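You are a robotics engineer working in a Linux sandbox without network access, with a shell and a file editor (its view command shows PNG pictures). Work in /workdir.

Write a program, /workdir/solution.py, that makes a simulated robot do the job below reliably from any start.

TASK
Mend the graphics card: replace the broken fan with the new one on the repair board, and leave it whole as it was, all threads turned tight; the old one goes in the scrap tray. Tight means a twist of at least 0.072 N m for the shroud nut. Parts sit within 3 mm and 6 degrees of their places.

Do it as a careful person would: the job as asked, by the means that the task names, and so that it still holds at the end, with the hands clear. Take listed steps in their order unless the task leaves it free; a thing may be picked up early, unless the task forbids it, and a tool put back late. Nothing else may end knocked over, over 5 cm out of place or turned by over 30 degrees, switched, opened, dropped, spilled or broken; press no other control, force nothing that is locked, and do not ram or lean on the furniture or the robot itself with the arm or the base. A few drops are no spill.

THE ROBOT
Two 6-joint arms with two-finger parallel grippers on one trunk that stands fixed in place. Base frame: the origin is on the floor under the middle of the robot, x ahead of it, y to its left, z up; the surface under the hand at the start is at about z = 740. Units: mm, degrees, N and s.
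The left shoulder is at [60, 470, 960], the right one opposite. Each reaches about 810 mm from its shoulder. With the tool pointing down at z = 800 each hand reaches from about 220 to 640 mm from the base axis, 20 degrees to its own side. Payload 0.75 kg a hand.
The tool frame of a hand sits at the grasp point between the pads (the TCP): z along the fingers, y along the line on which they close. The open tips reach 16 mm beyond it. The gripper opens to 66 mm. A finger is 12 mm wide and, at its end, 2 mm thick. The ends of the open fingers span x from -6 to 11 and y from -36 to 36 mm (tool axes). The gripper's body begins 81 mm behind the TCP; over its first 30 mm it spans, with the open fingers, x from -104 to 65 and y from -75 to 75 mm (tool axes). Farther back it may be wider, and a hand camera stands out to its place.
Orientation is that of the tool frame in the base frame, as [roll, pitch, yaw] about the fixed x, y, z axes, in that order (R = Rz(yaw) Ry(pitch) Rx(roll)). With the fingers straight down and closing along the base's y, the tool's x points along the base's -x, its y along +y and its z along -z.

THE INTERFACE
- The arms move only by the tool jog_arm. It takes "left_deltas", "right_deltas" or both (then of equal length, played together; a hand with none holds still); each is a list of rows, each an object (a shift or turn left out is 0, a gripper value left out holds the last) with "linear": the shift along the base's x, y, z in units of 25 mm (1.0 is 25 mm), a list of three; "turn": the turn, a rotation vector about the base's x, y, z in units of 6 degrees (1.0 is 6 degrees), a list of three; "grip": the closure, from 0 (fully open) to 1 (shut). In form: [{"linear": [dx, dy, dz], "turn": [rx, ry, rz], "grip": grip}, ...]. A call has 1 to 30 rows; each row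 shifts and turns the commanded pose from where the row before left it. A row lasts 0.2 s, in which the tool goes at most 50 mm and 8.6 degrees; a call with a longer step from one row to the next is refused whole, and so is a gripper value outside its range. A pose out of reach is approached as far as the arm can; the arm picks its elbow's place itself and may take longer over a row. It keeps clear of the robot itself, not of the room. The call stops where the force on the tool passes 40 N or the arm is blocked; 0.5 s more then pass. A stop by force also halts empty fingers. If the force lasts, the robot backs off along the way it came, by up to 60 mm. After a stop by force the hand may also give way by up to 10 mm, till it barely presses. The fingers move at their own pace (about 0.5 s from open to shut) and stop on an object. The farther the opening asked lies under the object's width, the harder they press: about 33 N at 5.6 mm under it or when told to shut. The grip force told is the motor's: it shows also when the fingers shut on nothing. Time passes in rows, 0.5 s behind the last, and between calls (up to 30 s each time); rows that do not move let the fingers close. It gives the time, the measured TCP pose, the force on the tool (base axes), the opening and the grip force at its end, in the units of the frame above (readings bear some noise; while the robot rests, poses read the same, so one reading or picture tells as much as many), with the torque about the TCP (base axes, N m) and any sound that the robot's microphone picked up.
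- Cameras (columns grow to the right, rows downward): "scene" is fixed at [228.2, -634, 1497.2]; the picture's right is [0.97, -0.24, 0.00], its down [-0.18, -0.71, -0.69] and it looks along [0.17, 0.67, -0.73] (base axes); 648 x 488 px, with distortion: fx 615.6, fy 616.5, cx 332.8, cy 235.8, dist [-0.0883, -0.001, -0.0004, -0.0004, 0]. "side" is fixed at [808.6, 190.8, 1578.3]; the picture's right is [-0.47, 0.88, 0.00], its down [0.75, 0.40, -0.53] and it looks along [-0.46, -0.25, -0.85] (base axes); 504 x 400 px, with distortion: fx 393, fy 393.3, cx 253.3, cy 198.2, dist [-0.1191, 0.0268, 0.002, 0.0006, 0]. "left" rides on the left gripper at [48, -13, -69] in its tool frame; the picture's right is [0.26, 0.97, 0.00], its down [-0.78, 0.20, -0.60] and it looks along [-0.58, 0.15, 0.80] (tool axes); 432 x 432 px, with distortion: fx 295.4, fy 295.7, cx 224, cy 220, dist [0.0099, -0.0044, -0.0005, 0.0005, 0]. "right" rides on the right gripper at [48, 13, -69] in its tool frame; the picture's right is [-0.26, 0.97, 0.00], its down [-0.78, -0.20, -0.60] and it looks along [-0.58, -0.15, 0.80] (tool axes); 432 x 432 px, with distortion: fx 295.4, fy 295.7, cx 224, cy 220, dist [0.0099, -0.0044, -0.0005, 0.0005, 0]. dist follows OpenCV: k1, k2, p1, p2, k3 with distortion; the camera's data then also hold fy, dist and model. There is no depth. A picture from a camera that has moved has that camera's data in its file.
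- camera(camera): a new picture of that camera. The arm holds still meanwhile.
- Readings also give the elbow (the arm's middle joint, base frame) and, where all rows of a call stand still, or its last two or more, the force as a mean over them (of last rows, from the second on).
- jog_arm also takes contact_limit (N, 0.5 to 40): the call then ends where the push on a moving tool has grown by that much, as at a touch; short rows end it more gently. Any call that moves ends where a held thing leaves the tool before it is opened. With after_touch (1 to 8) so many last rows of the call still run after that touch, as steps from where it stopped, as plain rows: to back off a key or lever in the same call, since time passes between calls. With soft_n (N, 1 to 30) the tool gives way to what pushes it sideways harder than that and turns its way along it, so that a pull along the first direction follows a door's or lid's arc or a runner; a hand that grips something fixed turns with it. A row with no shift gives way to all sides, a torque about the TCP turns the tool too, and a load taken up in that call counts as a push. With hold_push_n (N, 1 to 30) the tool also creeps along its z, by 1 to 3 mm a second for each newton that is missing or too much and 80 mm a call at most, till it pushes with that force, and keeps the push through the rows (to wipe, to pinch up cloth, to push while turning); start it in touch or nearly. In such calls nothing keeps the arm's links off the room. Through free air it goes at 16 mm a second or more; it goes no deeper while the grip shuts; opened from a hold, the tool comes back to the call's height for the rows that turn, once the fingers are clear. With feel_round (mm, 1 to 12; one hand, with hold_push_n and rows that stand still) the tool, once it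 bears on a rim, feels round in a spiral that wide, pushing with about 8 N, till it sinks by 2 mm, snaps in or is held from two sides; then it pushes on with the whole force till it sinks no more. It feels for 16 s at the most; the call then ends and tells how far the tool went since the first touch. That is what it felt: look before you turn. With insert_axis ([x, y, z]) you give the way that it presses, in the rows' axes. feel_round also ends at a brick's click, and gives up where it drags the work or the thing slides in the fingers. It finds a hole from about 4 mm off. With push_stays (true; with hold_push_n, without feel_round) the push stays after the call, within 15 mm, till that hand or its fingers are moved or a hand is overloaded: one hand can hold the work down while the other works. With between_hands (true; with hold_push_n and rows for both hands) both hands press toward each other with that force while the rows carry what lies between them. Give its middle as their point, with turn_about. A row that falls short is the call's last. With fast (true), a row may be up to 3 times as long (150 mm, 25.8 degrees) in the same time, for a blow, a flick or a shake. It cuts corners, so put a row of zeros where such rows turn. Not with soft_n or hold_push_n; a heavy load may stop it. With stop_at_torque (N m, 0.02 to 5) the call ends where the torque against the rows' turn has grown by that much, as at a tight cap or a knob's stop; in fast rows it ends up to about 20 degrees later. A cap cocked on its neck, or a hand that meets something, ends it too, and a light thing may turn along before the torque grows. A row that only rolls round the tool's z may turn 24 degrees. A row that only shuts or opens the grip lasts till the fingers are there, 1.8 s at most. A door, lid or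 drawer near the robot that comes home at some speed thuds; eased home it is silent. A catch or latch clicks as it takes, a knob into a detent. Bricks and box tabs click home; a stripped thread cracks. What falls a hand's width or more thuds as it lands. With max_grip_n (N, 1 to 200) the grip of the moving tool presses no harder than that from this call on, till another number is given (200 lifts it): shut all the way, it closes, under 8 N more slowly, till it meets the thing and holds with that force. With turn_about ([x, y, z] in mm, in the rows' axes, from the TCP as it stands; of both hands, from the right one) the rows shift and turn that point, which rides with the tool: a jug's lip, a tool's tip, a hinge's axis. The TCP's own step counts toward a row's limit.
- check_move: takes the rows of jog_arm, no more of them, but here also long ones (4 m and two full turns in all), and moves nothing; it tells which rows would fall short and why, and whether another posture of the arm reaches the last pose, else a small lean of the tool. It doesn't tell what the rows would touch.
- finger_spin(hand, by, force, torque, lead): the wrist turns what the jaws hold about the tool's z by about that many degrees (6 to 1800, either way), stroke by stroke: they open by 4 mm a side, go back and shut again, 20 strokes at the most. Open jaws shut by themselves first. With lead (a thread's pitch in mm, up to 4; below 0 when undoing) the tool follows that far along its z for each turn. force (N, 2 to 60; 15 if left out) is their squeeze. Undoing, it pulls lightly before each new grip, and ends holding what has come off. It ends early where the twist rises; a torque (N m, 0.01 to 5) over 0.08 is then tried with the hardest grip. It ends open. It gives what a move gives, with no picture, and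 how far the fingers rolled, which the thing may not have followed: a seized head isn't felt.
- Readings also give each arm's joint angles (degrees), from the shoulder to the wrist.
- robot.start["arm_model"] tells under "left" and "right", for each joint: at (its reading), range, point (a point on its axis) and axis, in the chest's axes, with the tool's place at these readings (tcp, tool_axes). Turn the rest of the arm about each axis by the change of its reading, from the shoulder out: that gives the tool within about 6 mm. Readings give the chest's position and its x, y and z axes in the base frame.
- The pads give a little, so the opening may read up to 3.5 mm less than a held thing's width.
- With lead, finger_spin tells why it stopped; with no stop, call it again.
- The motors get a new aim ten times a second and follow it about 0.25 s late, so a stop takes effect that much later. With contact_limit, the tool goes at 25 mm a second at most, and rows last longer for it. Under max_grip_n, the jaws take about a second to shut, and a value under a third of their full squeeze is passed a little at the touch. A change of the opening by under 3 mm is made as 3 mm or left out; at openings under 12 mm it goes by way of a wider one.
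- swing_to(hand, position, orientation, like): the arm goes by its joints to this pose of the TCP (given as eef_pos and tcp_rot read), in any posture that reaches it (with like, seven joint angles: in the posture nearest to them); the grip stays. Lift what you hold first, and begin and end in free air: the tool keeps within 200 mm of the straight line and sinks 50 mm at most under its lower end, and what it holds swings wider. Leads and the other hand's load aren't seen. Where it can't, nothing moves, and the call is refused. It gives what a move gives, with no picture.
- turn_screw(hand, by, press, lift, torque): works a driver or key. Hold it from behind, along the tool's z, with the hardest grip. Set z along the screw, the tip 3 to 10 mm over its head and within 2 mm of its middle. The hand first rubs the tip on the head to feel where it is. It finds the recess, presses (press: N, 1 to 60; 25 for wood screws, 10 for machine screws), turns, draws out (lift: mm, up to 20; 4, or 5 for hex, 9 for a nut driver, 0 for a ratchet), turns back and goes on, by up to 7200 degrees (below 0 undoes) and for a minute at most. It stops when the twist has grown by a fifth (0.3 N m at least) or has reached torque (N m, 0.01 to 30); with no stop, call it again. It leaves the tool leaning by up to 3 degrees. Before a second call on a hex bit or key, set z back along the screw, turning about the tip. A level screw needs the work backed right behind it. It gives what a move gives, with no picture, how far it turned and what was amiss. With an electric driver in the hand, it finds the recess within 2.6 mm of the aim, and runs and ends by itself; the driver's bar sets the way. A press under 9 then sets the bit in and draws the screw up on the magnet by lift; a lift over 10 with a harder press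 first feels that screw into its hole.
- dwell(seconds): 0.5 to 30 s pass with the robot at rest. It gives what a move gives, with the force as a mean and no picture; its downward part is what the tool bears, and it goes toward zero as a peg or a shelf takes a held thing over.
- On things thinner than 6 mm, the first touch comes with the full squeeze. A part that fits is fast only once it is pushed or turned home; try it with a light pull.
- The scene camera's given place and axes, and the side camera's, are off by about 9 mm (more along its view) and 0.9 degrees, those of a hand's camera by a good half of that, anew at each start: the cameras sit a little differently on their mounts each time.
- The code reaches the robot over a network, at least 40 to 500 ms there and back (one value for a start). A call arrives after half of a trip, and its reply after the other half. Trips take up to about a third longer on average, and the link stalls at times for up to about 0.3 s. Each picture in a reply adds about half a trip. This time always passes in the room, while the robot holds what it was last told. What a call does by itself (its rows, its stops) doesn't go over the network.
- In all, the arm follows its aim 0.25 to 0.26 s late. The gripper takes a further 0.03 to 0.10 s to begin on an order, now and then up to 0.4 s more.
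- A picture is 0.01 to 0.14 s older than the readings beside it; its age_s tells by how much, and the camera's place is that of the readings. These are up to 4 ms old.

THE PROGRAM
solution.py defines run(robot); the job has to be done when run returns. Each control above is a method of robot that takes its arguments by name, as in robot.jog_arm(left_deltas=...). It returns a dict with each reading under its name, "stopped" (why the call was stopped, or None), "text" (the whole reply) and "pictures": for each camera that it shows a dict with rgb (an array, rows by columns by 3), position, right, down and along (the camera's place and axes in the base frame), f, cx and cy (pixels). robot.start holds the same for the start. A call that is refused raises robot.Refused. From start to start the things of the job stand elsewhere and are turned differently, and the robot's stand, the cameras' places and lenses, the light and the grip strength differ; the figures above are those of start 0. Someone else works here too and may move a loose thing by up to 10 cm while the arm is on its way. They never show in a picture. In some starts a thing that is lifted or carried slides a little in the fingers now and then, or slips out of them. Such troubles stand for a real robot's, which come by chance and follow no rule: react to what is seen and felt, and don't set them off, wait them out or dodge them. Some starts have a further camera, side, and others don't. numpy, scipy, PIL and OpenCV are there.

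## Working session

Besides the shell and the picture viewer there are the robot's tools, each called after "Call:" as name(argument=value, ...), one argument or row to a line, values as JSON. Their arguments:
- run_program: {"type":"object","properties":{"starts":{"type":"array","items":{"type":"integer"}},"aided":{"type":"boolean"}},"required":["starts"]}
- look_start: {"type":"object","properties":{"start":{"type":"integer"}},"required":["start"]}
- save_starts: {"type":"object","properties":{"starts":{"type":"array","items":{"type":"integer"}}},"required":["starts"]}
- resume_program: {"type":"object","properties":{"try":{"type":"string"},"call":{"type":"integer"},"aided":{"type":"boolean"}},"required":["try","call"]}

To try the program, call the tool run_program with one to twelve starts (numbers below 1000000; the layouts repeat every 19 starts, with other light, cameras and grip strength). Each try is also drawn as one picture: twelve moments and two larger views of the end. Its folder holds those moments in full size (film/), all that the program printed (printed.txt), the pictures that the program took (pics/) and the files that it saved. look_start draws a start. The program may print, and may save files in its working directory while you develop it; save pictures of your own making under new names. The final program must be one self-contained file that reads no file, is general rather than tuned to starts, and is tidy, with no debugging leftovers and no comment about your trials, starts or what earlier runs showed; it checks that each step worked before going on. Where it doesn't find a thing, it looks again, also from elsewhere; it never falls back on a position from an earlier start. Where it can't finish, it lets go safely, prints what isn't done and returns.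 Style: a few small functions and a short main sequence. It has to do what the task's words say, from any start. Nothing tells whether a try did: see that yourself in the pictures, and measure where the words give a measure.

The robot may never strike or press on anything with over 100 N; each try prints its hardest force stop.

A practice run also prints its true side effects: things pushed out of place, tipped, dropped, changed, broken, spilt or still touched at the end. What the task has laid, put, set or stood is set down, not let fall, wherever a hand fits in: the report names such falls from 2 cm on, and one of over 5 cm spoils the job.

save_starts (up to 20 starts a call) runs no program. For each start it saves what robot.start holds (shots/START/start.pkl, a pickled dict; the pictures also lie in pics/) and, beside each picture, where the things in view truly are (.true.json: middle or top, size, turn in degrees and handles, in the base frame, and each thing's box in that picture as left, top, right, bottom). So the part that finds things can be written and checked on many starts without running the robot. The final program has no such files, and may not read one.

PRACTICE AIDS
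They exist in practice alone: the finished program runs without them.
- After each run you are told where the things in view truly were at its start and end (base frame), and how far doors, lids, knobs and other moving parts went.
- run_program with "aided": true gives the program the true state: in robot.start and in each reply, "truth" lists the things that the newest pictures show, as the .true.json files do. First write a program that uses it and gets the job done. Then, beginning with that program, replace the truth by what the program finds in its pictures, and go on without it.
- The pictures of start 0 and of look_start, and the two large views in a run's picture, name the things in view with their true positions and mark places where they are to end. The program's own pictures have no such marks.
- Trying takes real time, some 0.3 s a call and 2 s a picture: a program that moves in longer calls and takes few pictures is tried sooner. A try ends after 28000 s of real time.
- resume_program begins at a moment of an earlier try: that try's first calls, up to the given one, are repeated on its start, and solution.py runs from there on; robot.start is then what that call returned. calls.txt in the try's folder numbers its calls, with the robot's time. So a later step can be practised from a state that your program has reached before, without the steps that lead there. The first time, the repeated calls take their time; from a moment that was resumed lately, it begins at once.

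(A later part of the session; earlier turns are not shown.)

View /workdir/a.png

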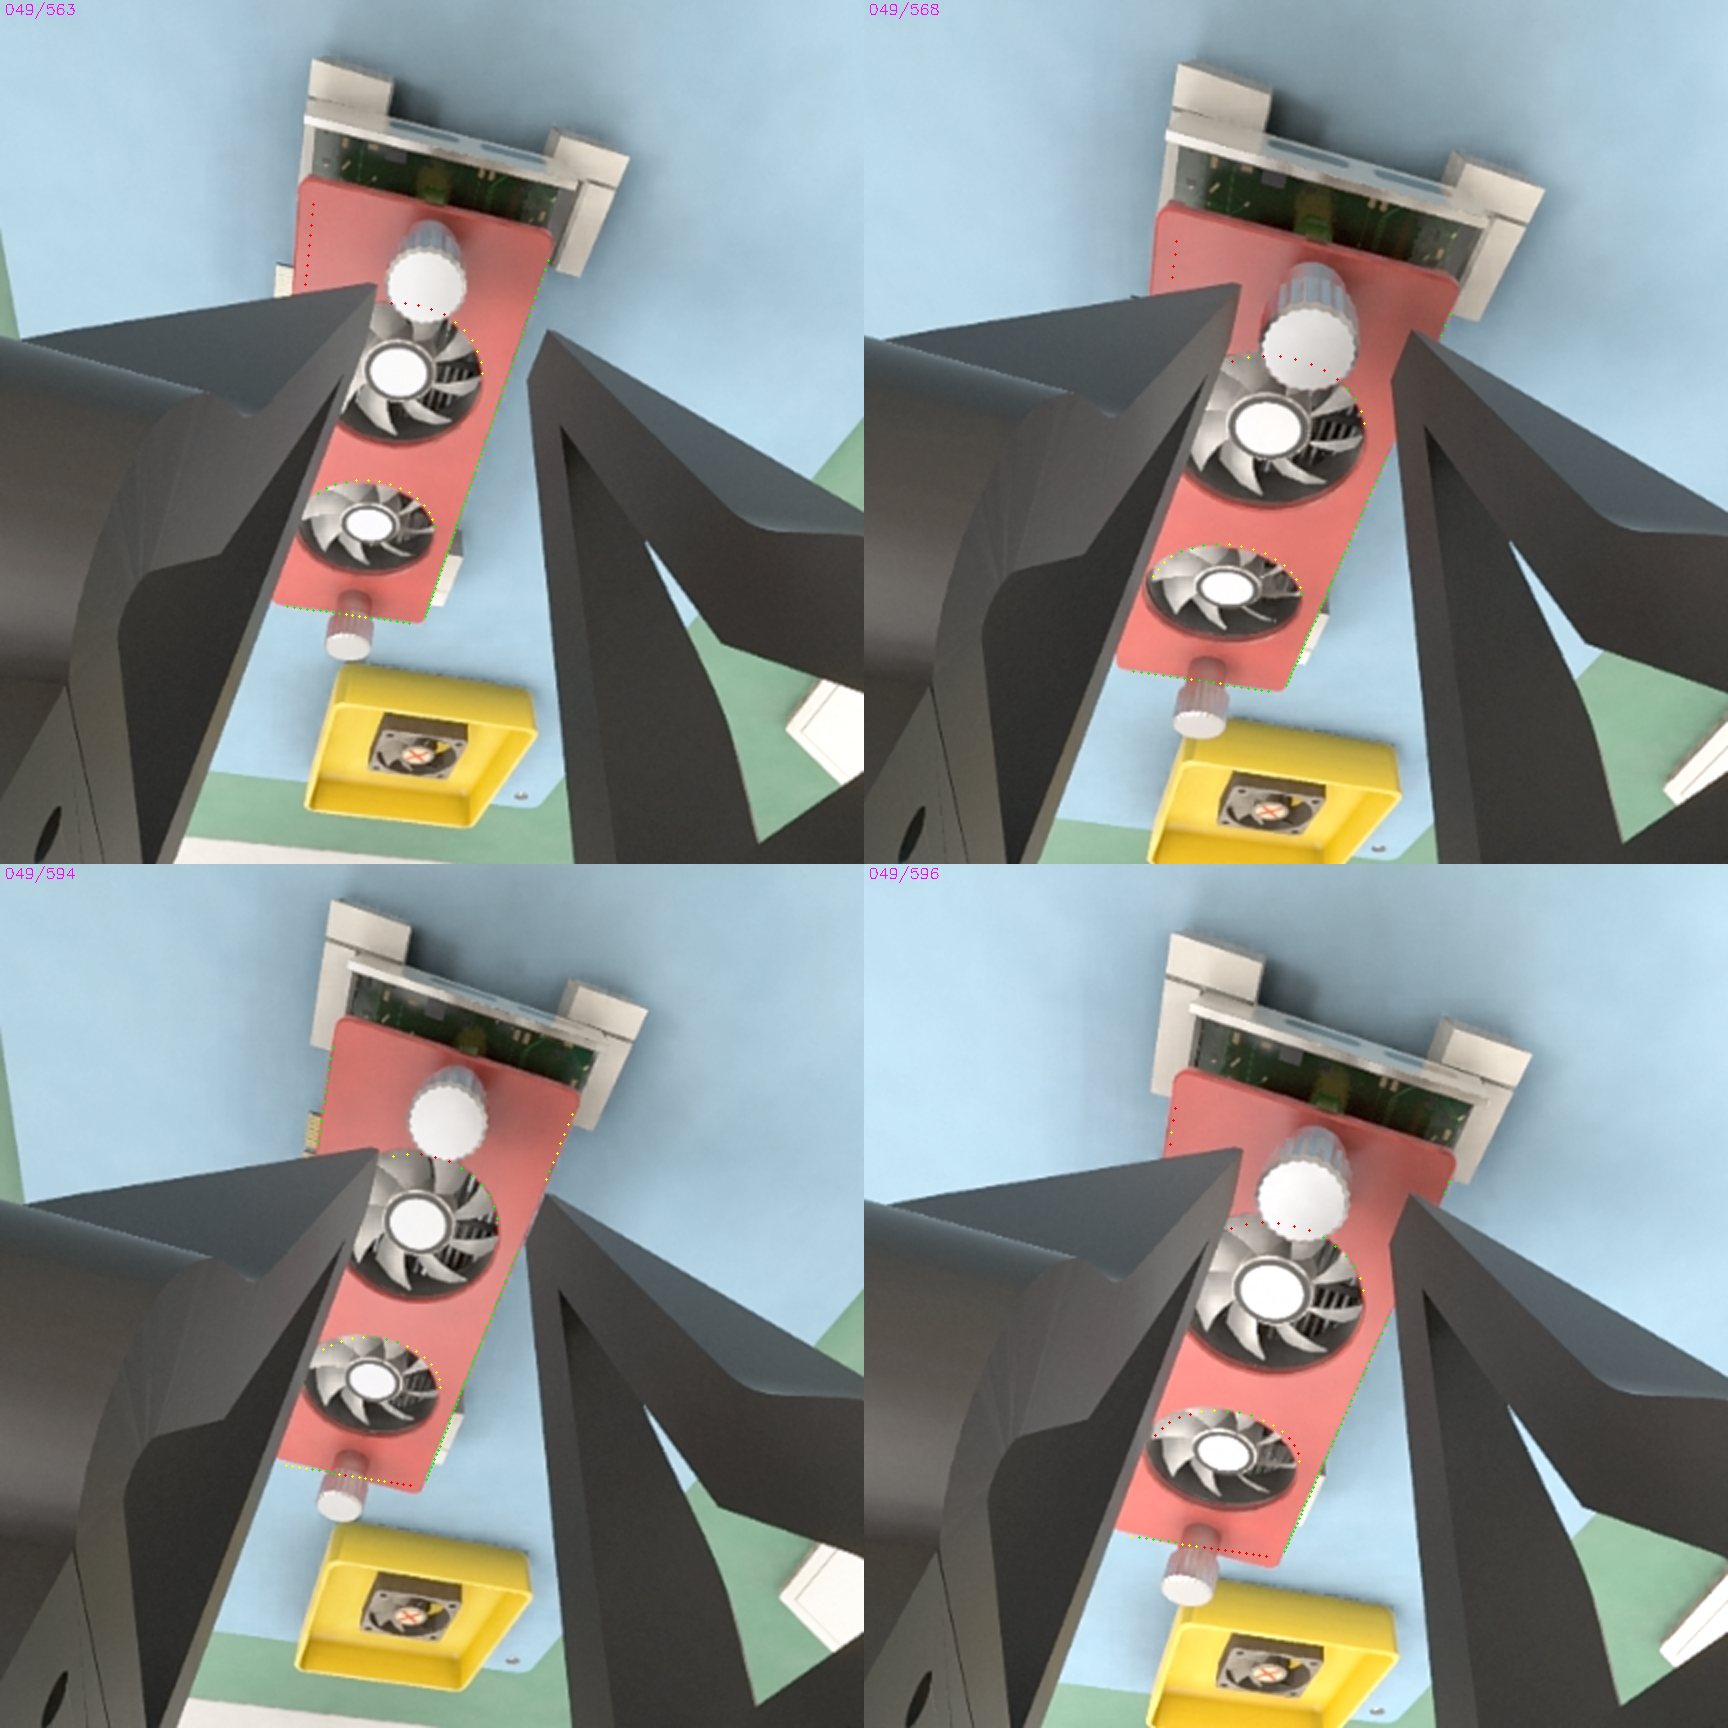

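```bash
cd /workdir && ls dev | head -100 && wc -l dev/core.py dev/job.py && cat dev/mk.sh && ls
```

```text
a.txt
an1.py
arm0.py
b.txt
base.py
calls.py
capt.pkl
core.py
core_v1.py
core_v10.py
core_v11.py
core_v12.py
core_v2.py
core_v3.py
core_v4.py
core_v5.py
core_v6.py
core_v7.py
core_v8.py
core_v9.py
crop.py
dbg.py
even.pkl
exp1.py
exp2.py
exp3.py
exp3lib.py
exp4.py
exp5.py
exp6.py
exp7.py
exp8.py
exp9.py
fallback_033.py
fallback_037.py
fallback_038.py
final_040.py
fing.pkl
fit004.pkl
job.py
job_v10.py
job_v11.py
job_v12.py
job_v3.py
job_v4.py
job_v5.py
job_v6.py
job_v7.py
job_v8.py
job_v9.py
joints.py
lags.pkl
lib.py
lib2.py
mk.sh
mont.py
mount004.pkl
mp.py
nuts.pkl
nutset.pkl
nutset2.pkl
o.png
ov.py
plot.py
r46.pkl
show.py
snaplib.py
t1.py
t10.py
t11.py
t12.py
t13.py
t14.py
t15.py
t2.py
t20.py
t21.py
t22.py
t23.py
t24.py
t25.py
t26.py
t27.py
t28.py
t3.py
t30.py
t31.py
t32.py
t33.py
t34.py
t35.py
t36.py
t37.py
t38.py
t4.py
t40.py
t41.py
t42.py
t43.py
t44.py
  681 dev/core.py
  507 dev/job.py
 1188 total
#!/bin/bash
# usage: mk.sh ["RESUME=('020_start9',3)" ...]
cd /workdir; (cat dev/core.py dev/job.py; for a in "$@"; do echo "$a"; done; cat dev/dbg.py) > solution.py; python3 -m py_compile solution.py && python3 -m pyflakes solution.py 2>/dev/null | head
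__pycache__
a.png
b.png
dev
m0.png
m12.png
m18.png
m6.png
pics
runs
shots
solution.py
start0
```

```bash
cd /workdir && cat dev/job.py
```

```text
# ---------------------------------------------------------------- the job

STUD_TOP = 48.3   # the studs' height over the board
THREAD = 6        # turns from the start of a stud's thread to the shroud
TWIST = 0.1       # N m to which a nut is tightened, if the fingers' grip allows
ENOUGH = 0.08     # N m that it has to meet in any case


class Job:
    """The things on the repair board, and what the two arms do with them, one arm at a time."""

    def __init__(self, robot):
        self.robot = robot
        self.arms = [Arm(robot, "left"), Arm(robot, "right")]
        self.card, self.tray, self.shroud = Card("card"), Tray("scrap tray"), Shroud("shroud", flat((0, 0, 28)))
        self.good, self.old, self.new = self.fans = [Fan("good fan"), BrokenFan("broken fan"), Fan("new fan")]
        self.nuts = [Nut(side + " nut", raised(flat(stud), 46)) for side, stud in zip(("left", "right"), STUDS)]
        self.toppled = ToppledNut("toppled nut")
        self.card.pose = np.eye(4)

    def others(self, thing):
        things = [self.card, self.tray, self.shroud] + self.fans + self.nuts
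        return [other for other in things if other is not thing and other.pose is not None and not other.lost]

    @property
    def marks(self):
        """The things that show where the card is."""
        seated = [thing for thing in [self.shroud] + self.fans if thing.seated and thing is not self.arm.load]
        return [self.shroud] if self.shroud in seated else [self.card] + seated

    # -------- finding room

    def headroom(self, points, margin, thing):
        """How far points are above whatever else than the thing stands under them, or within a margin."""
        least = np.inf
        for other in self.others(thing):
            local = carry(inv(other.pose), points)
            for x, y, *size in other.blocks:
                near = (np.abs(local[:, :2] - (x, y)) < np.array(size[:2]) / 2 + margin).all(1)
                least = min(least, local[near, 2].min(initial=np.inf) - size[2])
        return least

    def cramped(self, tool, thing):
        """0 where the hand, opened for the thing, has plenty of room, up to 3 where it has none."""
        return sum(self.headroom(carry(tool, hand_points(thing.opening)), margin, thing) < 0 for margin in (0, 2, 4))

    def choose(self, thing, goals, most):
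        """The arm, turn, shift and lean that best take a thing and bring it to the goals, if any do."""
        best, least = None, np.inf
        for arm, (turn, shift), lean in product(self.arms, thing.grips, range(0, most + 1, 4)):
            tool = thing.pose @ arm.grip(thing, turn, shift, lean)
            later = arm.grip(thing, wrapped(turn, thing.symmetry), shift, lean)
            stretch = max(arm.stretch(T) for T in [tool] + [goal @ later for goal in goals])
            if stretch <= 1:
                askew = lean + abs(shift) / 2 + abs(wrapped(heading(tool) - arm.yaw)) / 3
                cost = 100 * self.cramped(tool, thing) + askew + stretch
                if cost < least:
                    best, least = (arm, turn, shift, lean), cost
        return best

    def free_spot(self, thing, turn, holds):
        """A pose on the board, near the thing and not close to the trunk, at which each arm can hold it."""
        places = np.mgrid[BOARD[0, 0]:BOARD[1, 0]:5, BOARD[0, 1]:BOARD[1, 1]:5].reshape(2, -1).T
        half = carry(flat(yaw=turn), thing.corners)[:, :2].max(0)
        room = np.where(((places - half > BOARD[0] + 5) & (places + half < BOARD[1] - 5)).all(1), 22.0, 0)
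        for other in self.others(thing):
            corners = carry(other.pose, other.corners)[:, :2]
            room = np.minimum(room, np.maximum(corners.min(0) - places - half, places - half - corners.max(0)).max(1))
        ahead = places[:, 0] + self.arm.in_base(self.card.pose)[0, 3]
        cost = norm(places - thing.pose[:2, 3], axis=1) + (340 - ahead).clip(0) - 30 * room
        for place in places[room > 6][np.argsort(cost[room > 6])]:
            spot = flat((*place, 0), turn)
            if all(arm.stretch(spot @ grip) < 0.99 and not self.cramped(spot @ grip, thing) for arm, grip in holds):
                return spot
        raise Mishap(f"no room for the {thing.name}")

    # -------- getting about and looking

    def use(self, arm):
        if arm is not self.arm:
            self.withdraw()
            self.arm = arm

    def rise(self):
        arm = self.arm
        clear = raised(arm.tool, max(95 - arm.tool[2, 3], 0))
        if arm.halted:
            arm.steer(clear, 10, free=False)
            arm.swing(raised(clear, 10))
        else:
            arm.go(clear, 5, 10)
        arm.unroll()

    def look(self):
        return self.arm.locate(self.arm.picture(), self.marks)

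    def look_at(self, place, height):
        """A picture of a place from above, or from as near to there as the arm gets."""
        arm = self.arm
        above = downward((place[0], place[1] + arm.sign * (0.3 * height - 25), height), arm.yaw)
        above[0, 3] += max(255 - arm.in_base(above)[0, 3], 0)
        way = [between(above, arm.rest, 0, share) for share in np.linspace(0, 1, 40)]
        arm.go(next((T for T in way if arm.stretch(T) <= 1), arm.rest), 5, 40)
        return arm.picture()

    def sightings(self, things, picture, levels):
        """The poses at which the picture shows something with the outline of one of these things."""
        view, seen = self.arm.view, []
        for other in self.others(things[0]):
            if other in self.fans + self.nuts:
                picture.hide(view @ other.pose, other.corners)
        for thing, level in product(things, levels):
            for guess in thing.spot(picture, view, level):
                T, share = thing.refit(picture, view, guess, (3, 3, 3, 2, 2, 3))
                seen.append((share / thing.sure, thing, T))
        return [(thing, T) for clarity, thing, T in sorted(seen, key=lambda s: -s[0]) if clarity > 0.8]

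    def find(self, things, near, levels=(0,), only=None):
        """Looks for one of these things around a place and then all over the board, and makes sure from close by."""
        places = [(near[0], near[1] + y) for y in (0, 90, -90)]
        places += sorted([(20, y) for y in range(-260, 261, 130)], key=lambda place: abs(place[1] - near[1]))
        for place in places:
            aside = self.arm.in_base(flat((*place, 0)))[1, 3] + 50 * self.arm.sign
            self.use(only or self.arms[int(aside < 0)])
            self.arm.open(66)
            for thing, guess in self.sightings(things, self.look_at(place, 200), levels):
                picture = self.look_at(guess[:2, 3], guess[2, 3] + 100 + thing.size.max() / 3)
                perched = guess[2, 3] > 15   # on the card a thing may lie askew, and a fan hardly stands out
                spread = (4, 4, 5, 7, 7, 3) if perched else (4, 4, 3, 2, 2, 3)
                T, share = thing.refit(picture, self.arm.view, guess, spread)
                if share > (0.78 if perched and thing in self.fans else 0.9) * thing.sure:
                    thing.pose, thing.lost = T, False
                    return thing
        raise Mishap(f"the {things[0].name} is nowhere to be seen")

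    def sees(self, thing, spread):
        """Whether a new picture shows the thing near its pose, which is then corrected."""
        picture = self.arm.picture()
        self.arm.locate(picture, self.marks)
        T, share = thing.refit(picture, self.arm.view, thing.pose, spread)
        if share > thing.sure - 0.27:
            thing.pose = T
        return thing.pose is T

    def confirm(self, thing, spread):
        thing.lost = not self.sees(thing, spread)
        if thing.lost:
            raise Mishap(f"the {thing.name} is not where it was")

    def regain(self, thing):
        """Finds a lost thing, on the board or on the card; a nut that has toppled is stood up."""
        forms = [thing, self.toppled] if thing in self.nuts else [thing]
        levels = [0] if thing.seat is None else [0, thing.seat[2, 3]]
        for _ in range(3):
            if thing.lost and self.find(forms, thing.pose[:2, 3], levels) is self.toppled:
                thing.pose = self.stand_up(self.toppled)
        if thing.lost:
            raise Mishap(f"the {thing.name} has toppled")

    def find_card(self, arm):
        """Ties an arm's frame to the card, by the shroud."""
        self.find([self.shroud], (0, 0), [28], arm)
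        arm.anchor(flat((*self.shroud.pose[:2, 3], 0), heading(self.shroud.pose)))
        self.shroud.pose = self.shroud.seat
        self.look()
        if not all(arm.locate(self.look_at((0, arm.sign * y), 110), self.marks) for y in (150, 90, 30)):
            raise Mishap("the card does not show clearly")

    def find_broken_fan(self):
        """The broken fan is the one whose hub bears the yellow label."""
        picture = self.look_at((0, self.arm.sign * 30), 110)
        seats = [flat((0, y, 26)) for y in (-31, 31)]
        hubs = [picture.sample("warm", self.arm.view @ seat, ring((0, 0, 11.65), 4.5)[:, :3]).mean() for seat in seats]
        if not abs(hubs[0] - hubs[1]) > 25:
            raise Mishap("neither fan shows as the broken one")
        self.good.seat = self.good.pose = seats[int(np.argmin(hubs))]
        self.new.seat = self.old.seat = self.old.pose = seats[int(np.argmax(hubs))]

    # -------- handling

    def pick(self, thing, goals=()):
        """Takes a thing up, with an arm that can also bring it to the goals."""
        choice = self.choose(thing, goals, 32)
        if not choice:
            raise Mishap(f"the {thing.name} is out of reach")
        arm, turn, shift, lean = choice
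        own = wrapped(turn, thing.symmetry)
        thing.pose = thing.pose @ flat(yaw=turn - own)
        self.take(arm, thing, arm.grip(thing, own, shift, lean))

    def pinch(self, thing):
        self.arm.open(0, max_grip_n=thing.squeeze)
        thing.lost = not self.arm.holds(thing)
        if thing.lost:
            raise Mishap(f"the fingers missed the {thing.name}")

    def take(self, arm, thing, grip):
        self.use(arm)
        arm.open(thing.opening)
        for height, within, step, doubt in ((80, 3, 40, 7), (25, 1.5, 10, 3)):
            arm.go(raised(thing.pose @ grip, height), within, step)
            self.confirm(thing, (doubt, doubt, 1.5, 0.7, 0.7, 3))
        arm.go(thing.pose @ grip, 1, 5)
        self.sees(thing, (2, 2, 1.5, 0.7, 0.7, 3))
        arm.lean_on(0)
        self.pinch(thing)
        arm.load, arm.grasp = thing, inv(arm.tool) @ thing.pose
        arm.grasp[1, 3] = 0
        arm.picture()
        depth = carry(inv(arm.grasp), hand_points(arm.width))[:, 2].min()
        if thing in self.fans and abs(depth - thing.depth) > 2.9:
            self.release()
            raise Mishap(f"the fingers took the {thing.name} too high, or too near what lies under it")
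        arm.bring(raised(arm.held, 8), 3, 3)

    def ferry(self, goal):
        """Carries the load to above its goal, clear of all on the way even if it slides, and no higher."""
        arm, thing, start = self.arm, self.arm.load, self.arm.held
        start = flat(start[:3, 3] * (1, 1, 0), heading(start))
        way = [between(start, goal, wrapped(heading(goal) - heading(start)), share) for share in np.linspace(0, 1, 30)]
        foot = np.mgrid[-0.5:0.5:9j, -0.5:0.5:9j, 0:1].reshape(3, -1).T * thing.size
        points = np.vstack([foot, carry(inv(arm.grasp), hand_points(arm.width))])
        tops = [max(T[2, 3] - self.headroom(carry(T, points), 12, thing), 20) for T in way]
        heights = maximum_filter1d(np.round(tops), 3) + 12 + thing.size.max() / 20
        for i, T in enumerate(way):
            T[2, 3] = heights[i]
            if i in (0, len(way) - 1):
                arm.bring(T, 3, 25 if i else 6)
                self.look()
            elif heights[i] > min(heights[i - 1], heights[i + 1]) + 2:
                arm.bring(T, 4, 25)

    def set_down(self, goal):
        arm = self.arm
        arm.bring(raised(goal, 9), 2, 8)
        self.look()
        arm.steer(raised(goal, -3) @ inv(arm.grasp), 2, free=False)
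        self.release()

    def hover(self, goal):
        """Brings the load with care to just above where it meets its pins or studs."""
        arm = self.arm
        arm.bring(raised(goal, arm.load.rise + 4), 1.2, 5)
        self.look()
        arm.bring(raised(goal, arm.load.rise + 2), 0.5, 2)

    def press(self, goal, depth):
        """Lowers the load until it bears on something, and tells the hand's height."""
        self.arm.steer(raised(goal, -depth) @ inv(self.arm.grasp), 1.5, free=False)
        self.arm.jog([{}, {}])
        self.look()
        return self.arm.reading[2, 3]

    def seat(self, thing):
        for _ in range(4):
            self.hover(thing.seat)
            self.press(thing.seat, 5)
            if thing.sits(self.arm.held):
                return self.release()
        raise Mishap(f"the {thing.name} does not go home")

    def let_go(self):
        arm, thing = self.arm, self.arm.load
        thing.pose, arm.load = arm.held, None
        arm.lean_on(0)
        arm.open(thing.opening)
        arm.go(raised(arm.tool, 30), 3, 6)
        return thing

    def release(self):
        """Lets the load go, sees where it lies, and rises."""
        thing = self.let_go()
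        doubt = thing.size[0] / 32
        self.confirm(thing, (doubt, doubt, 1.5, 2, 2, 2))
        self.rise()

    def park(self, arms=()):
        """Puts the load on the board, turned as it is, where these arms can take it too."""
        thing, turn = self.arm.load, heading(self.arm.held)
        holds = [(self.arm, inv(self.arm.grasp))] + [(arm, flat(yaw=-turn) @ arm.grip(thing)) for arm in arms]
        spot = self.free_spot(thing, turn, holds)
        self.ferry(spot)
        self.set_down(spot)

    def fetch(self, thing, goal):
        """Takes a thing to above its goal; where no arm reaches both, one lays it out for the other."""
        if not self.choose(thing, [goal], 16):
            self.pick(thing)
            self.park(self.arms)
        self.pick(thing, [goal])
        self.ferry(goal)

    def stand_up(self, nut):
        """Lays a toppled nut out, takes it with the hand leaning one way and sets it down leaning the other way."""
        arm = self.arms[int(self.tray.pose[1, 3] > 0)]
        grip = arm.grip(nut, -90 - arm.yaw, -5 * arm.sign, -34)
        standing = pose((0, 0, 1), (10, 0, 0)) @ inv(nut.upright)
        spot = self.free_spot(nut, 90 - 145 * arm.sign, [(arm, grip), (arm, standing @ grip)])
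        self.fetch(nut, spot)
        self.set_down(spot)
        self.take(arm, nut, grip)
        for height in (40, 7):
            arm.bring(raised(spot @ standing, height), 2, 8)
        arm.steer(raised(spot @ standing, -4) @ inv(arm.grasp), 1.5, free=False)
        self.let_go()
        self.rise()
        return spot

    def recover(self):
        """Ends with an empty hand, clear of the work; what it held has to be found anew."""
        arm, thing = self.arm, self.arm.load
        if thing:
            if arm.holds(thing):
                self.park()
            thing.pose, thing.lost, arm.load = arm.held, True, None
        arm.open(arm.width + 14)
        self.rise()

    # -------- turning nuts

    def reach_nut(self, nut):
        self.use(min(self.arms, key=lambda arm: arm.stretch(nut.seat @ arm.grip(nut))))
        self.arm.open(nut.opening)
        for height, within, step in ((110, 2, 40), (85, 1, 10)):
            self.arm.go(downward((*nut.seat[:2, 3], height), self.arm.yaw), within, step)
            if not self.look():
                raise Mishap("the card is not where it was")

    def take_nut(self, nut, roll, height, press):
        """A new grip on a nut on its stud, with the wrist rolled to an angle."""
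        arm = self.arm
        arm.open(nut.opening)
        arm.lean_on(0)
        arm.roll_to(roll)
        arm.go(downward((*nut.seat[:2, 3], np.clip(height, 63, 67)), heading(arm.tool)), 0.9, 4)
        self.pinch(nut)
        arm.lean_on(press)

    def unscrew(self, nut):
        """Turns a nut off its thread and lifts it, without letting go after the last stroke."""
        self.reach_nut(nut)
        arm, home = self.arm, self.arm.rolled
        for stroke in range(8):
            self.take_nut(nut, ROLL, 63 + 0.65 * stroke, 2)
            arm.roll_to(-ROLL if stroke < 7 else home)
            if stroke > 4 and arm.tool[2, 3] > 69.5:
                break
        arm.roll_to(home)
        arm.load, arm.grasp = nut, inv(downward((0, 0, 22), arm.yaw))
        self.lift_off(nut)

    def lift_off(self, nut):
        """Lifts a nut straight up from its stud; if it holds back or the card comes along, it goes back down."""
        arm, start = self.arm, self.arm.tool
        for height in (4, 7, 10):
            arm.steer(raised(start, height), 2, free=False)
            T, _ = self.shroud.refit(arm.picture(), arm.view, self.shroud.pose, (1, 1, 3, 2, 2, 1))
            lifted = (T - self.shroud.pose)[2] @ (*nut.seat[:2, 3], 0, 1)
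            if lifted > 2.5 or arm.tool[2, 3] < start[2, 3] + height - 6 or not arm.holds(nut):
                arm.steer(raised(start, -4), 1.5, free=False)
                self.release()
                raise Mishap(f"the {nut.name} hangs on its thread")

    def start_nut(self, nut):
        """Dabs a nut around the top of its stud until it sinks onto the thread.

        It is first pressed on off the middle. The height that it then seems to have tells by how
        much the camera misjudges its distance, and so its place.
        """
        arm, aside = self.arm, flat((4, 0, 0)) @ nut.seat
        self.hover(aside)
        heights = [self.press(aside, 2.5)]
        sight = carry(arm.held, (0, 0, 15)) - (arm.tool @ arm.mount)[:3, 3]
        error = sight / sight[2] * np.clip(arm.held[2, 3] - STUD_TOP, -4, 2)
        top = flat(error + (*nut.seat[:2, 3], STUD_TOP))
        self.hover(raised(top, -2))
        drift = np.zeros(3)
        for dab in range(12):
            goal = top @ flat(0.6 * dab ** 0.5 * np.array([np.cos(2.4 * dab), np.sin(2.4 * dab), 0]))
            aim = flat(-drift) @ goal
            if dab:
                arm.steer(raised(aim, -0.5) @ inv(arm.grasp), 1, free=False)
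            heights.append(self.press(aim, 4.5))
            if heights[-1] < max(heights[-3:]) - 1.7 and nut.sits(arm.held):
                return self.release()
            drift[:2] = (drift[:2] + 0.5 * gap(arm.held, goal)[:2]).clip(-3, 3)
        self.lift_off(nut)
        raise Mishap(f"the {nut.name} does not find its thread")

    def resists(self, nut, twist):
        """Whether a slow turn with a new grip meets this twist."""
        arm = self.arm
        arm.open(22)
        if arm.rolled > ROLL - 30:
            arm.roll_to(ROLL - 60)
        arm.open(0)
        return arm.holds(nut) and arm.roll_to(arm.rolled + 30, 2, stop_at_torque=twist)

    def tighten(self, nut):
        """Runs a nut down until the twist rises, and makes sure that it is the nut that resists."""
        self.reach_nut(nut)
        arm = self.arm
        for stroke in range(12):
            self.take_nut(nut, -ROLL, 67 - 0.55 * stroke, 3)
            snug = arm.roll_to(ROLL - 32, 10, stop_at_torque=ENOUGH)
            nut.turns += (arm.rolled + ROLL) / 360
            if snug:
                break
        tight = self.resists(nut, TWIST) or self.resists(nut, ENOUGH)
        rubbing = carry(inv(self.shroud.seat) @ arm.tool, TIPS)[2] < self.shroud.size[2] + 3
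        arm.open(nut.opening)
        self.rise()
        if not tight or rubbing or nut.turns < THREAD - 1:
            raise Mishap(f"the {nut.name} is not tight")

    # -------- steps

    def prepare(self):
        for arm in self.arms[::-1]:
            arm.swing(arm.rest)
            if arm.calibrate() < 0.6:
                raise Mishap(f"the {arm.side} camera does not show its fingers")

    def survey(self):
        for arm in self.arms:
            self.find_card(arm)
        self.find_broken_fan()
        self.find([self.tray], (20, -230))
        self.find([self.new], (20, 230))
        for nut in self.nuts:
            nut.pose = nut.seat

    def take_off(self, thing):
        self.regain(thing)
        if thing in self.nuts and thing.seated:
            self.unscrew(thing)
        elif (np.abs(thing.pose[:2, 3]) < (self.card.size + thing.size)[:2] / 2).all():
            self.pick(thing)
        if self.arm.load:
            self.park()

    def in_tray(self, fan):
        return (np.abs((inv(self.tray.pose) @ fan.pose)[:3, 3]) < (30, 40, 9)).all()

    def scrap(self, fan):
        self.regain(self.tray)
        self.regain(fan)
        if not self.in_tray(fan):
            x, y = self.tray.pose[:2, 3]
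            self.fetch(fan, flat((x, y + 15 * np.sign(y), 4)))   # from here the fan does not hide the far rim
            self.confirm(self.tray, (7, 7, 1.5, 0.5, 0.5, 4))
            self.set_down(flat((*self.tray.pose[:2, 3], 4)))
            self.confirm(self.tray, (7, 7, 1.5, 0.5, 0.5, 4))
        if not self.in_tray(fan):
            raise Mishap(f"the {fan.name} is not in the tray")

    def install(self, thing):
        self.regain(thing)
        if not thing.seated:
            self.fetch(thing, thing.seat)
            (self.start_nut if thing in self.nuts else self.seat)(thing)
        if not thing.seated:
            raise Mishap(f"the {thing.name} is not seated")

    def fasten(self, nut):
        self.install(nut)
        self.tighten(nut)

    def withdraw(self):
        """Takes the arm to its rest; what it still holds is first lowered until it bears on something."""
        arm = self.arm
        while arm.load:
            height = arm.tool[2, 3]
            arm.steer(raised(arm.tool, -8), 2, free=False)
            if arm.tool[2, 3] > height - 3:
                self.let_go()
                self.rise()
        arm.go(arm.rest, 10, 40)

    def persist(self, step, *things):
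        """Does a step, anew after each mishap."""
        for attempt in range(6):
            try:
                if attempt:
                    self.recover()
                step(*things)
                return True
            except (Mishap, self.robot.Refused) as mishap:
                print(mishap)
        return False


def run(robot):
    job = Job(robot)
    left, right = job.nuts
    in_order = [(job.prepare,), (job.survey,), (job.take_off, left), (job.take_off, right), (job.take_off, job.shroud),
                (job.scrap, job.old), (job.install, job.new), (job.install, job.shroud)]
    each_alone = [(job.install, left), (job.install, right), (job.fasten, right), (job.fasten, left)]
    stuck = False
    for step, *things in in_order + each_alone:
        if stuck or not job.persist(step, *things):
            print("not done:", step.__name__.replace("_", " "), *(thing.name for thing in things))
            stuck = stuck or not job.persist(job.recover) or (step, *things) in in_order
    job.persist(job.withdraw)
```

```bash
cd /workdir && sed -n 1,340p dev/core.py
```

```text
from itertools import product

import cv2
import numpy as np
from numpy.linalg import inv, norm
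from scipy.linalg import eigh
from scipy.ndimage import gaussian_filter1d, map_coordinates, maximum_filter1d
from scipy.spatial.transform import Rotation


class Mishap(Exception):
    """A step did not go as it was meant to."""


# ---------------------------------------------------------------- poses

def pose(place=(0, 0, 0), turn=(0, 0, 0)):
    """A 4 x 4 pose from a place and a rotation vector in degrees."""
    T = np.eye(4)
    T[:3, :3] = cv2.Rodrigues(np.radians(np.array(turn, float)))[0]
    T[:3, 3] = place
    return T


def turn_of(R):
    return Rotation.from_matrix(R[:3, :3]).as_rotvec(degrees=True)


def gap(goal, T):
    """The shift and the turn that take pose T to the goal."""
    return np.r_[goal[:3, 3] - T[:3, 3], turn_of(goal[:3, :3] @ T[:3, :3].T)]


def carry(T, points):
    return np.asarray(points, float) @ T[:3, :3].T + T[:3, 3]


def raised(T, height):
    return pose((0, 0, height)) @ T


def flat(place=(0, 0, 0), yaw=0):
    return pose(place, (0, 0, yaw))


def downward(place, yaw=0, lean=0):
    """The tool pointing down; a lean takes the wrist to the camera's side."""
    return flat(place, yaw) @ pose(turn=(0, 180 - lean, 0))


def heading(T):
    return np.degrees(np.arctan2(-T[0, 1], T[1, 1]))


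def wrapped(angle, period=360):
    return (angle + period / 2) % period - period / 2


def tilt(T):
    return np.degrees(np.arccos(np.clip(T[2, 2], -1, 1)))


def between(A, B, turn, share):
    """The pose part way from A to B, on a way that changes the heading by turn."""
    end = flat(yaw=-turn) @ B
    T = flat(yaw=turn * share) @ pose(turn=gap(end, A)[3:] * share) @ A
    T[:3, 3] = A[:3, 3] + (B[:3, 3] - A[:3, 3]) * share
    return T


# ---------------------------------------------------------------- outlines
# An outline has a row for each sample: point, direction along the edge, direction out of the thing.

def line(a, b, out, step=2.5):
    a, b = np.array(a, float), np.array(b, float)
    count = max(2, int(norm(b - a) / step))
    share = (np.arange(count)[:, None] + 0.5) / count
    return np.c_[a + (b - a) * share, np.tile(np.r_[(b - a) / norm(b - a), out], (count, 1))]


def ring(middle, radius, sign=1, count=40):
    angle = np.arange(count) * 2 * np.pi / count
    out = np.c_[np.cos(angle), np.sin(angle), 0 * angle]
    return np.c_[np.array(middle) + radius * out, np.cross((0, 0, 1), out), sign * out]


def rectangle(x, y, z, corner):
    return np.vstack([line((s * x, corner - y, z), (s * x, y - corner, z), (s, 0, 0)) for s in (-1, 1)]
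                     + [line((corner - x, s * y, z), (x - corner, s * y, z), (0, s, 0)) for s in (-1, 1)])


def hexagon(middle, radius):
    corners = ring(middle, radius, count=6)[:, :3]
    return np.vstack([line(0.85 * a + 0.15 * b, 0.15 * a + 0.85 * b, (a + b) / 2 - middle, 0.8)
                      for a, b in zip(corners, np.roll(corners, 1, 0))])


def facing(outline, eye):
    """Which samples have their wall turned to the eye."""
    sight = eye - outline[:, :3]
    return (sight * outline[:, 6:]).sum(1) > 0.03 * norm(sight, axis=1)


def silhouette(outline, eye, depth):
    """The outline of an upright prism: walls that face the eye end at their foot."""
    seen = outline.copy()
    seen[facing(outline, eye), 2] -= depth
    return seen


def barrel(radius, end, angles):
    """The sides and the far end of a strip on a cylinder, which runs along y from the origin."""
    arc = radius * np.c_[np.sin(np.radians(angles)), 0 * angles, np.cos(np.radians(angles))]
    rim = arc + (0, end, 0)
    return np.vstack([line(arc[i], rim[i], (s, 0, 0), 1) for i, s in ((0, -1), (-1, 1))]
                     + [line(a, b, (0, np.sign(end), 0), 1) for a, b in zip(rim, rim[1:])])


def moved(outline, shift):
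    return outline + np.r_[shift, np.zeros(6)]


def finger_outline(width):
    edges = []
    for s in (-1, 1):
        y = s * width / 2
        edges += [line((8.7, y + s * 3.1, 14.2), (15.9, y + s * 17.5, -20), (1, s, 1), 1.5),
                  line((-1.9, y + s * 0.15, 13.4), (-21.2, y + s * 5.5, -40), (-1, -s, 0), 2),
                  line((7, y, 16.1), (0.4, y - s * 0.1, 15.9), (0, 0, 1), 0.8)]
    return [("dark", np.vstack(edges))]


def finger_bodies(width):
    corners = np.array([(8.3, 0, 16), (8.3, 2.4, 16), (-1, 0, 16), (-1, 2.4, 16), (20, 5.5, -40),
                        (20, 26, -40), (-21, 5.5, -40), (-27, 7, -56), (-27, 30, -56), (16, 7, -56)])
    return [(corners + (0, width / 2, 0)) * (1, s, 1) for s in (-1, 1)]


def hand_points(width):
    """Points that need room: along the fingers, under the body and the camera, and on the line of sight."""
    fingers = [np.linspace(body[:4], body[[4, 5, 7, 8]], 14).reshape(-1, 3) for body in finger_bodies(width)]
    x, y = np.mgrid[-112:69:10, -30:31:10].reshape(2, -1)
    sight = np.linspace((14, 0, 14), (52, 0, -60), 14)
    return np.vstack(fingers + [np.c_[x, y, np.interp(x, (-112, 68), (-73, -56))], sight])


# ---------------------------------------------------------------- pictures

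BOARD_BLUE = np.float32([0.8, 1, 1.11])   # the repair board's red, green and blue, over its green


def balanced(rgb):
    """A picture without its colour cast, which shows in the blue of the board; glare stays white."""
    blue = rgb[..., 2] - rgb[..., 0]
    bluest = np.percentile(blue, 99)
    board = np.median(rgb[blue >= min(0.6 * bluest, bluest)], 0).clip(1)
    gain = (BOARD_BLUE * board[1] / board).clip(0.8, 1.2)
    return np.minimum(rgb * gain, 255 * gain.min())


class Picture:
    """A camera's picture, with the means to fit outlines to its edges."""

    def __init__(self, data):
        self.rgb = balanced(data["rgb"].astype(np.float32))
        self.focal = np.array([data["f"], data.get("fy", data["f"])])
        self.centre = np.array([data["cx"], data["cy"]])
        self.dist = np.array(data.get("dist", np.zeros(5)), float)
        self.given = pose(data["position"], turn_of(np.c_[data["right"], data["down"], data["along"]]))
        self.hidden = np.zeros(self.rgb.shape[:2], np.uint8)
        r, g, b = np.moveaxis(self.rgb, 2, 0)
        self.layers = {"red": r - g, "cool": g - r, "warm": r - b, "pale": r, "drab": -np.abs(r - b - 25),
                       "steel": np.minimum(1.2 * r - b - 15, g - r + 30), "dark": -12 * np.sqrt(self.rgb.max(2))}

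    def project(self, points):
        """Pixels of points that are given in the camera's frame."""
        k1, k2, p1, p2, k3 = self.dist
        x, y = (points[:, :2] / np.maximum(points[:, 2:], 1)).T
        rr = np.minimum(x * x + y * y, 2)
        radial = 1 + rr * (k1 + rr * (k2 + rr * k3))
        return np.c_[x * radial + 2 * p1 * x * y + p2 * (rr + 2 * x * x),
                     y * radial + 2 * p2 * x * y + p1 * (rr + 2 * y * y)] * self.focal + self.centre

    def hide(self, view, body, windows=()):
        """Leaves out what lies behind a convex body, but for the windows in it."""
        cover = np.zeros_like(self.hidden)
        for points, value in [(body, 1)] + [(window, 0) for window in windows]:
            hull = cv2.convexHull(self.project(carry(view, points)).clip(-3000, 3000).astype(np.int32))
            cv2.fillConvexPoly(cover, hull, value)
            cv2.polylines(cover, [hull], True, 1, 6)
        self.hidden |= cover

    def shows(self, pixels):
        cell = np.round(pixels).astype(int)
        within = cell.clip(4, np.array(self.hidden.shape[::-1]) - 5)
        return (cell == within).all(1) & (self.hidden[within[:, 1], within[:, 0]] == 0)

    def sample(self, layer, view, points):
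        """A layer's values at those of the points that show."""
        pixels = self.project(carry(view, points))
        return map_coordinates(self.layers[layer], pixels[self.shows(pixels)].T[::-1], order=1)

    def trace(self, view, outline):
        """Pixels and outward normals of an outline."""
        pixels, along, out = (self.project(carry(view, outline[:, :3] + 0.2 * step))
                              for step in (0, outline[:, 3:6], outline[:, 6:]))
        normals = (along - pixels)[:, ::-1] * (1, -1)
        normals *= np.sign((normals * (out - pixels)).sum(1, keepdims=True))
        return pixels, normals / (norm(normals, axis=1, keepdims=True) + 1e-9)

    def edges(self, layer, pixels, normals, reach):
        """How far along each normal the layer falls off; NaN where it doesn't."""
        steps = np.arange(-reach - 2, reach + 2.1, 0.5)
        probes = pixels[:, None] + steps[:, None] * normals[:, None]
        aside = normals[:, None, ::-1] * (1, -1)
        profile = sum(map_coordinates(self.layers[layer], (probes + k * aside).T[::-1], order=1, mode="nearest")
                      for k in (-1, 0, 1)).T / 3
        fall = -2 * gaussian_filter1d(profile, 1.4, axis=1, order=1)
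        before, here, after = fall[:, 3:-5], fall[:, 4:-4], fall[:, 5:-3]
        peaks = here * ((here >= before) & (here >= after) & (here > 4)) * np.exp(-0.5 * (steps[4:-4] / reach) ** 2)
        best = np.arange(len(pixels)), peaks.argmax(1)
        bend = np.minimum(before[best] - 2 * here[best] + after[best], -1e-6)
        offset = steps[4:-4][best[1]] + 0.25 * (before[best] - after[best]) / bend
        return np.where(peaks[best] > 0, offset, np.nan)

    def match(self, view, shape, reach):
        """The visible samples of a shape, with the edge pixels found for them and their normals."""
        found = [np.zeros((0, 7))]
        for layer, outline in shape(inv(view)[:3, 3]):
            pixels, normals = self.trace(view, outline)
            seen = self.shows(pixels)
            if seen.any():
                offset = self.edges(layer, pixels[seen], normals[seen], reach)
                found.append(np.c_[outline[seen, :3], pixels[seen] + offset[:, None] * normals[seen], normals[seen]])
        return np.vstack(found)

    def miss(self, view, found):
        return ((found[:, 3:5] - self.project(carry(view, found[:, :3]))) * found[:, 5:]).sum(1)

    def weakest(self, view, shape):
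        """The share of a shape's edges that show, across the direction in which it is least."""
        found = self.match(view, shape, 2)
        normals, hit = found[:, 5:], np.abs(self.miss(view, found)) < 1
        return eigh(normals[hit].T @ normals[hit], normals.T @ normals + np.eye(2) / 2)[0][0]


def fit(sights, guess, spread, reach, start=None):
    """Refines parameters, known as guess with covariance spread, until shapes lie on their edges.

    A sight is (picture, view, shape): view(x) is the shape's pose in the camera's frame, and
    shape(eye) gives its outlines. Returns the parameters, their covariance, and for how many
    samples, and what share of those in view, an edge lies within a pixel.
    """
    x, prior = np.array(guess if start is None else start, float), inv(spread)
    for reach in [r for r in (20, 14, 10, 7, 5, 3.5, 2.5, 2) if r <= reach]:
        found = [picture.match(view(x), shape, reach) for picture, view, shape in sights]

        def misses(values):
            return np.concatenate([picture.miss(view(values), f) for (picture, view, _), f in zip(sights, found)])

        miss = misses(x)
        known = np.isfinite(miss)
        slope = np.stack([(miss - misses(x + step))[known] / 0.01 for step in np.eye(len(x)) * 0.01], 1)
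        change = np.zeros(len(x))
        for scale in reach / np.array([1, 2, 3, 3.5, 3.5]):
            weight = (1 + ((miss[known] - slope @ change) / scale) ** 2) ** -2 / (reach / 2) ** 2
            information = slope.T @ (slope * weight[:, None]) + prior
            change = np.linalg.solve(information, slope.T @ (weight * miss[known]) - prior @ (x - guess))
        x = x + change
    hits = int((np.abs(misses(x)) < 1).sum())
    return x, inv(information), hits, hits / max(len(miss), 1)


def best_start(sight, guess, spread, count=600):
    """Of many parameters drawn around the guess, those that put the shape most nearly on edges."""
    picture, view, shape = sight
    draws = np.random.default_rng(0).multivariate_normal(guess, spread, count)
    scores = np.zeros(count)
    for layer, outline in shape(inv(view(guess))[:3, 3]):
        smooth = cv2.GaussianBlur(picture.layers[layer], (0, 0), 3)
        slope = np.dstack(np.gradient(smooth)[::-1])
        for i, x in enumerate(draws):
            pixels, normals = picture.trace(view(x), outline)
            seen = picture.shows(pixels)
            columns, rows = np.round(pixels[seen]).astype(int).T
            scores[i] += (-(slope[rows, columns] * normals[seen]).sum(1)).clip(0, 8).sum()
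    return draws[np.argsort(-scores)[:6]]


def search(sights, guess, spread):
    """A fit from the best of several starts, for a guess that is only rough."""
    fits = [fit(sights, guess, spread, 14, start) for start in best_start(sights[0], guess, spread)]
    return max(fits, key=lambda result: result[2])


# ---------------------------------------------------------------- things

BOARD = np.array([(-130, -320), (170, 320)])   # the repair board's corners, about the card in its brackets
STUDS = np.array([(0, 69, 0), (0, -69, 0)])


class Thing:
    """A part or the tray. Its frame lies under its middle; its pose is given in the card's frame.

    Each kind has a size, and a shape: for an eye's place, its outlines, each with the picture
    layer in which it stands out.
    """

    symmetry = 180     # the least turn after which it is the same again
    grips = [(0, 0)]   # the turns and shifts of the hand with which it can be taken
    depth = 3          # how far above its foot the fingertips take it
    squeeze = 20       # the most that the fingers press it, N
    sure = 0.8         # the share of its outline that has to show where it lies free
    windows = ()       # openings through which the camera sees

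    def __init__(self, name, seat=None):
        self.name, self.seat, self.pose, self.lost = name, seat, None, False

    @property
    def blocks(self):
        """The room that it takes up, as boxes: the middle's x and y, then the size."""
        return [(0, 0, *self.size)]

    @property
    def opening(self):
        return min(self.size[0] + 12, 66)

    @property
    def corners(self):
        return np.array([(x, y, z) for x in (-0.5, 0.5) for y in (-0.5, 0.5) for z in (0, 1)]) * self.size

    @property
    def seated(self):
        return self.pose is not None and self.seat is not None and not self.lost and self.sits(self.pose)

    def sits(self, T):
        """Whether a pose is that of its seat."""
        off = gap(T, self.seat)
        return norm(off[:2]) < 3 and off[2] < 1.5 and tilt(T) < 4
```

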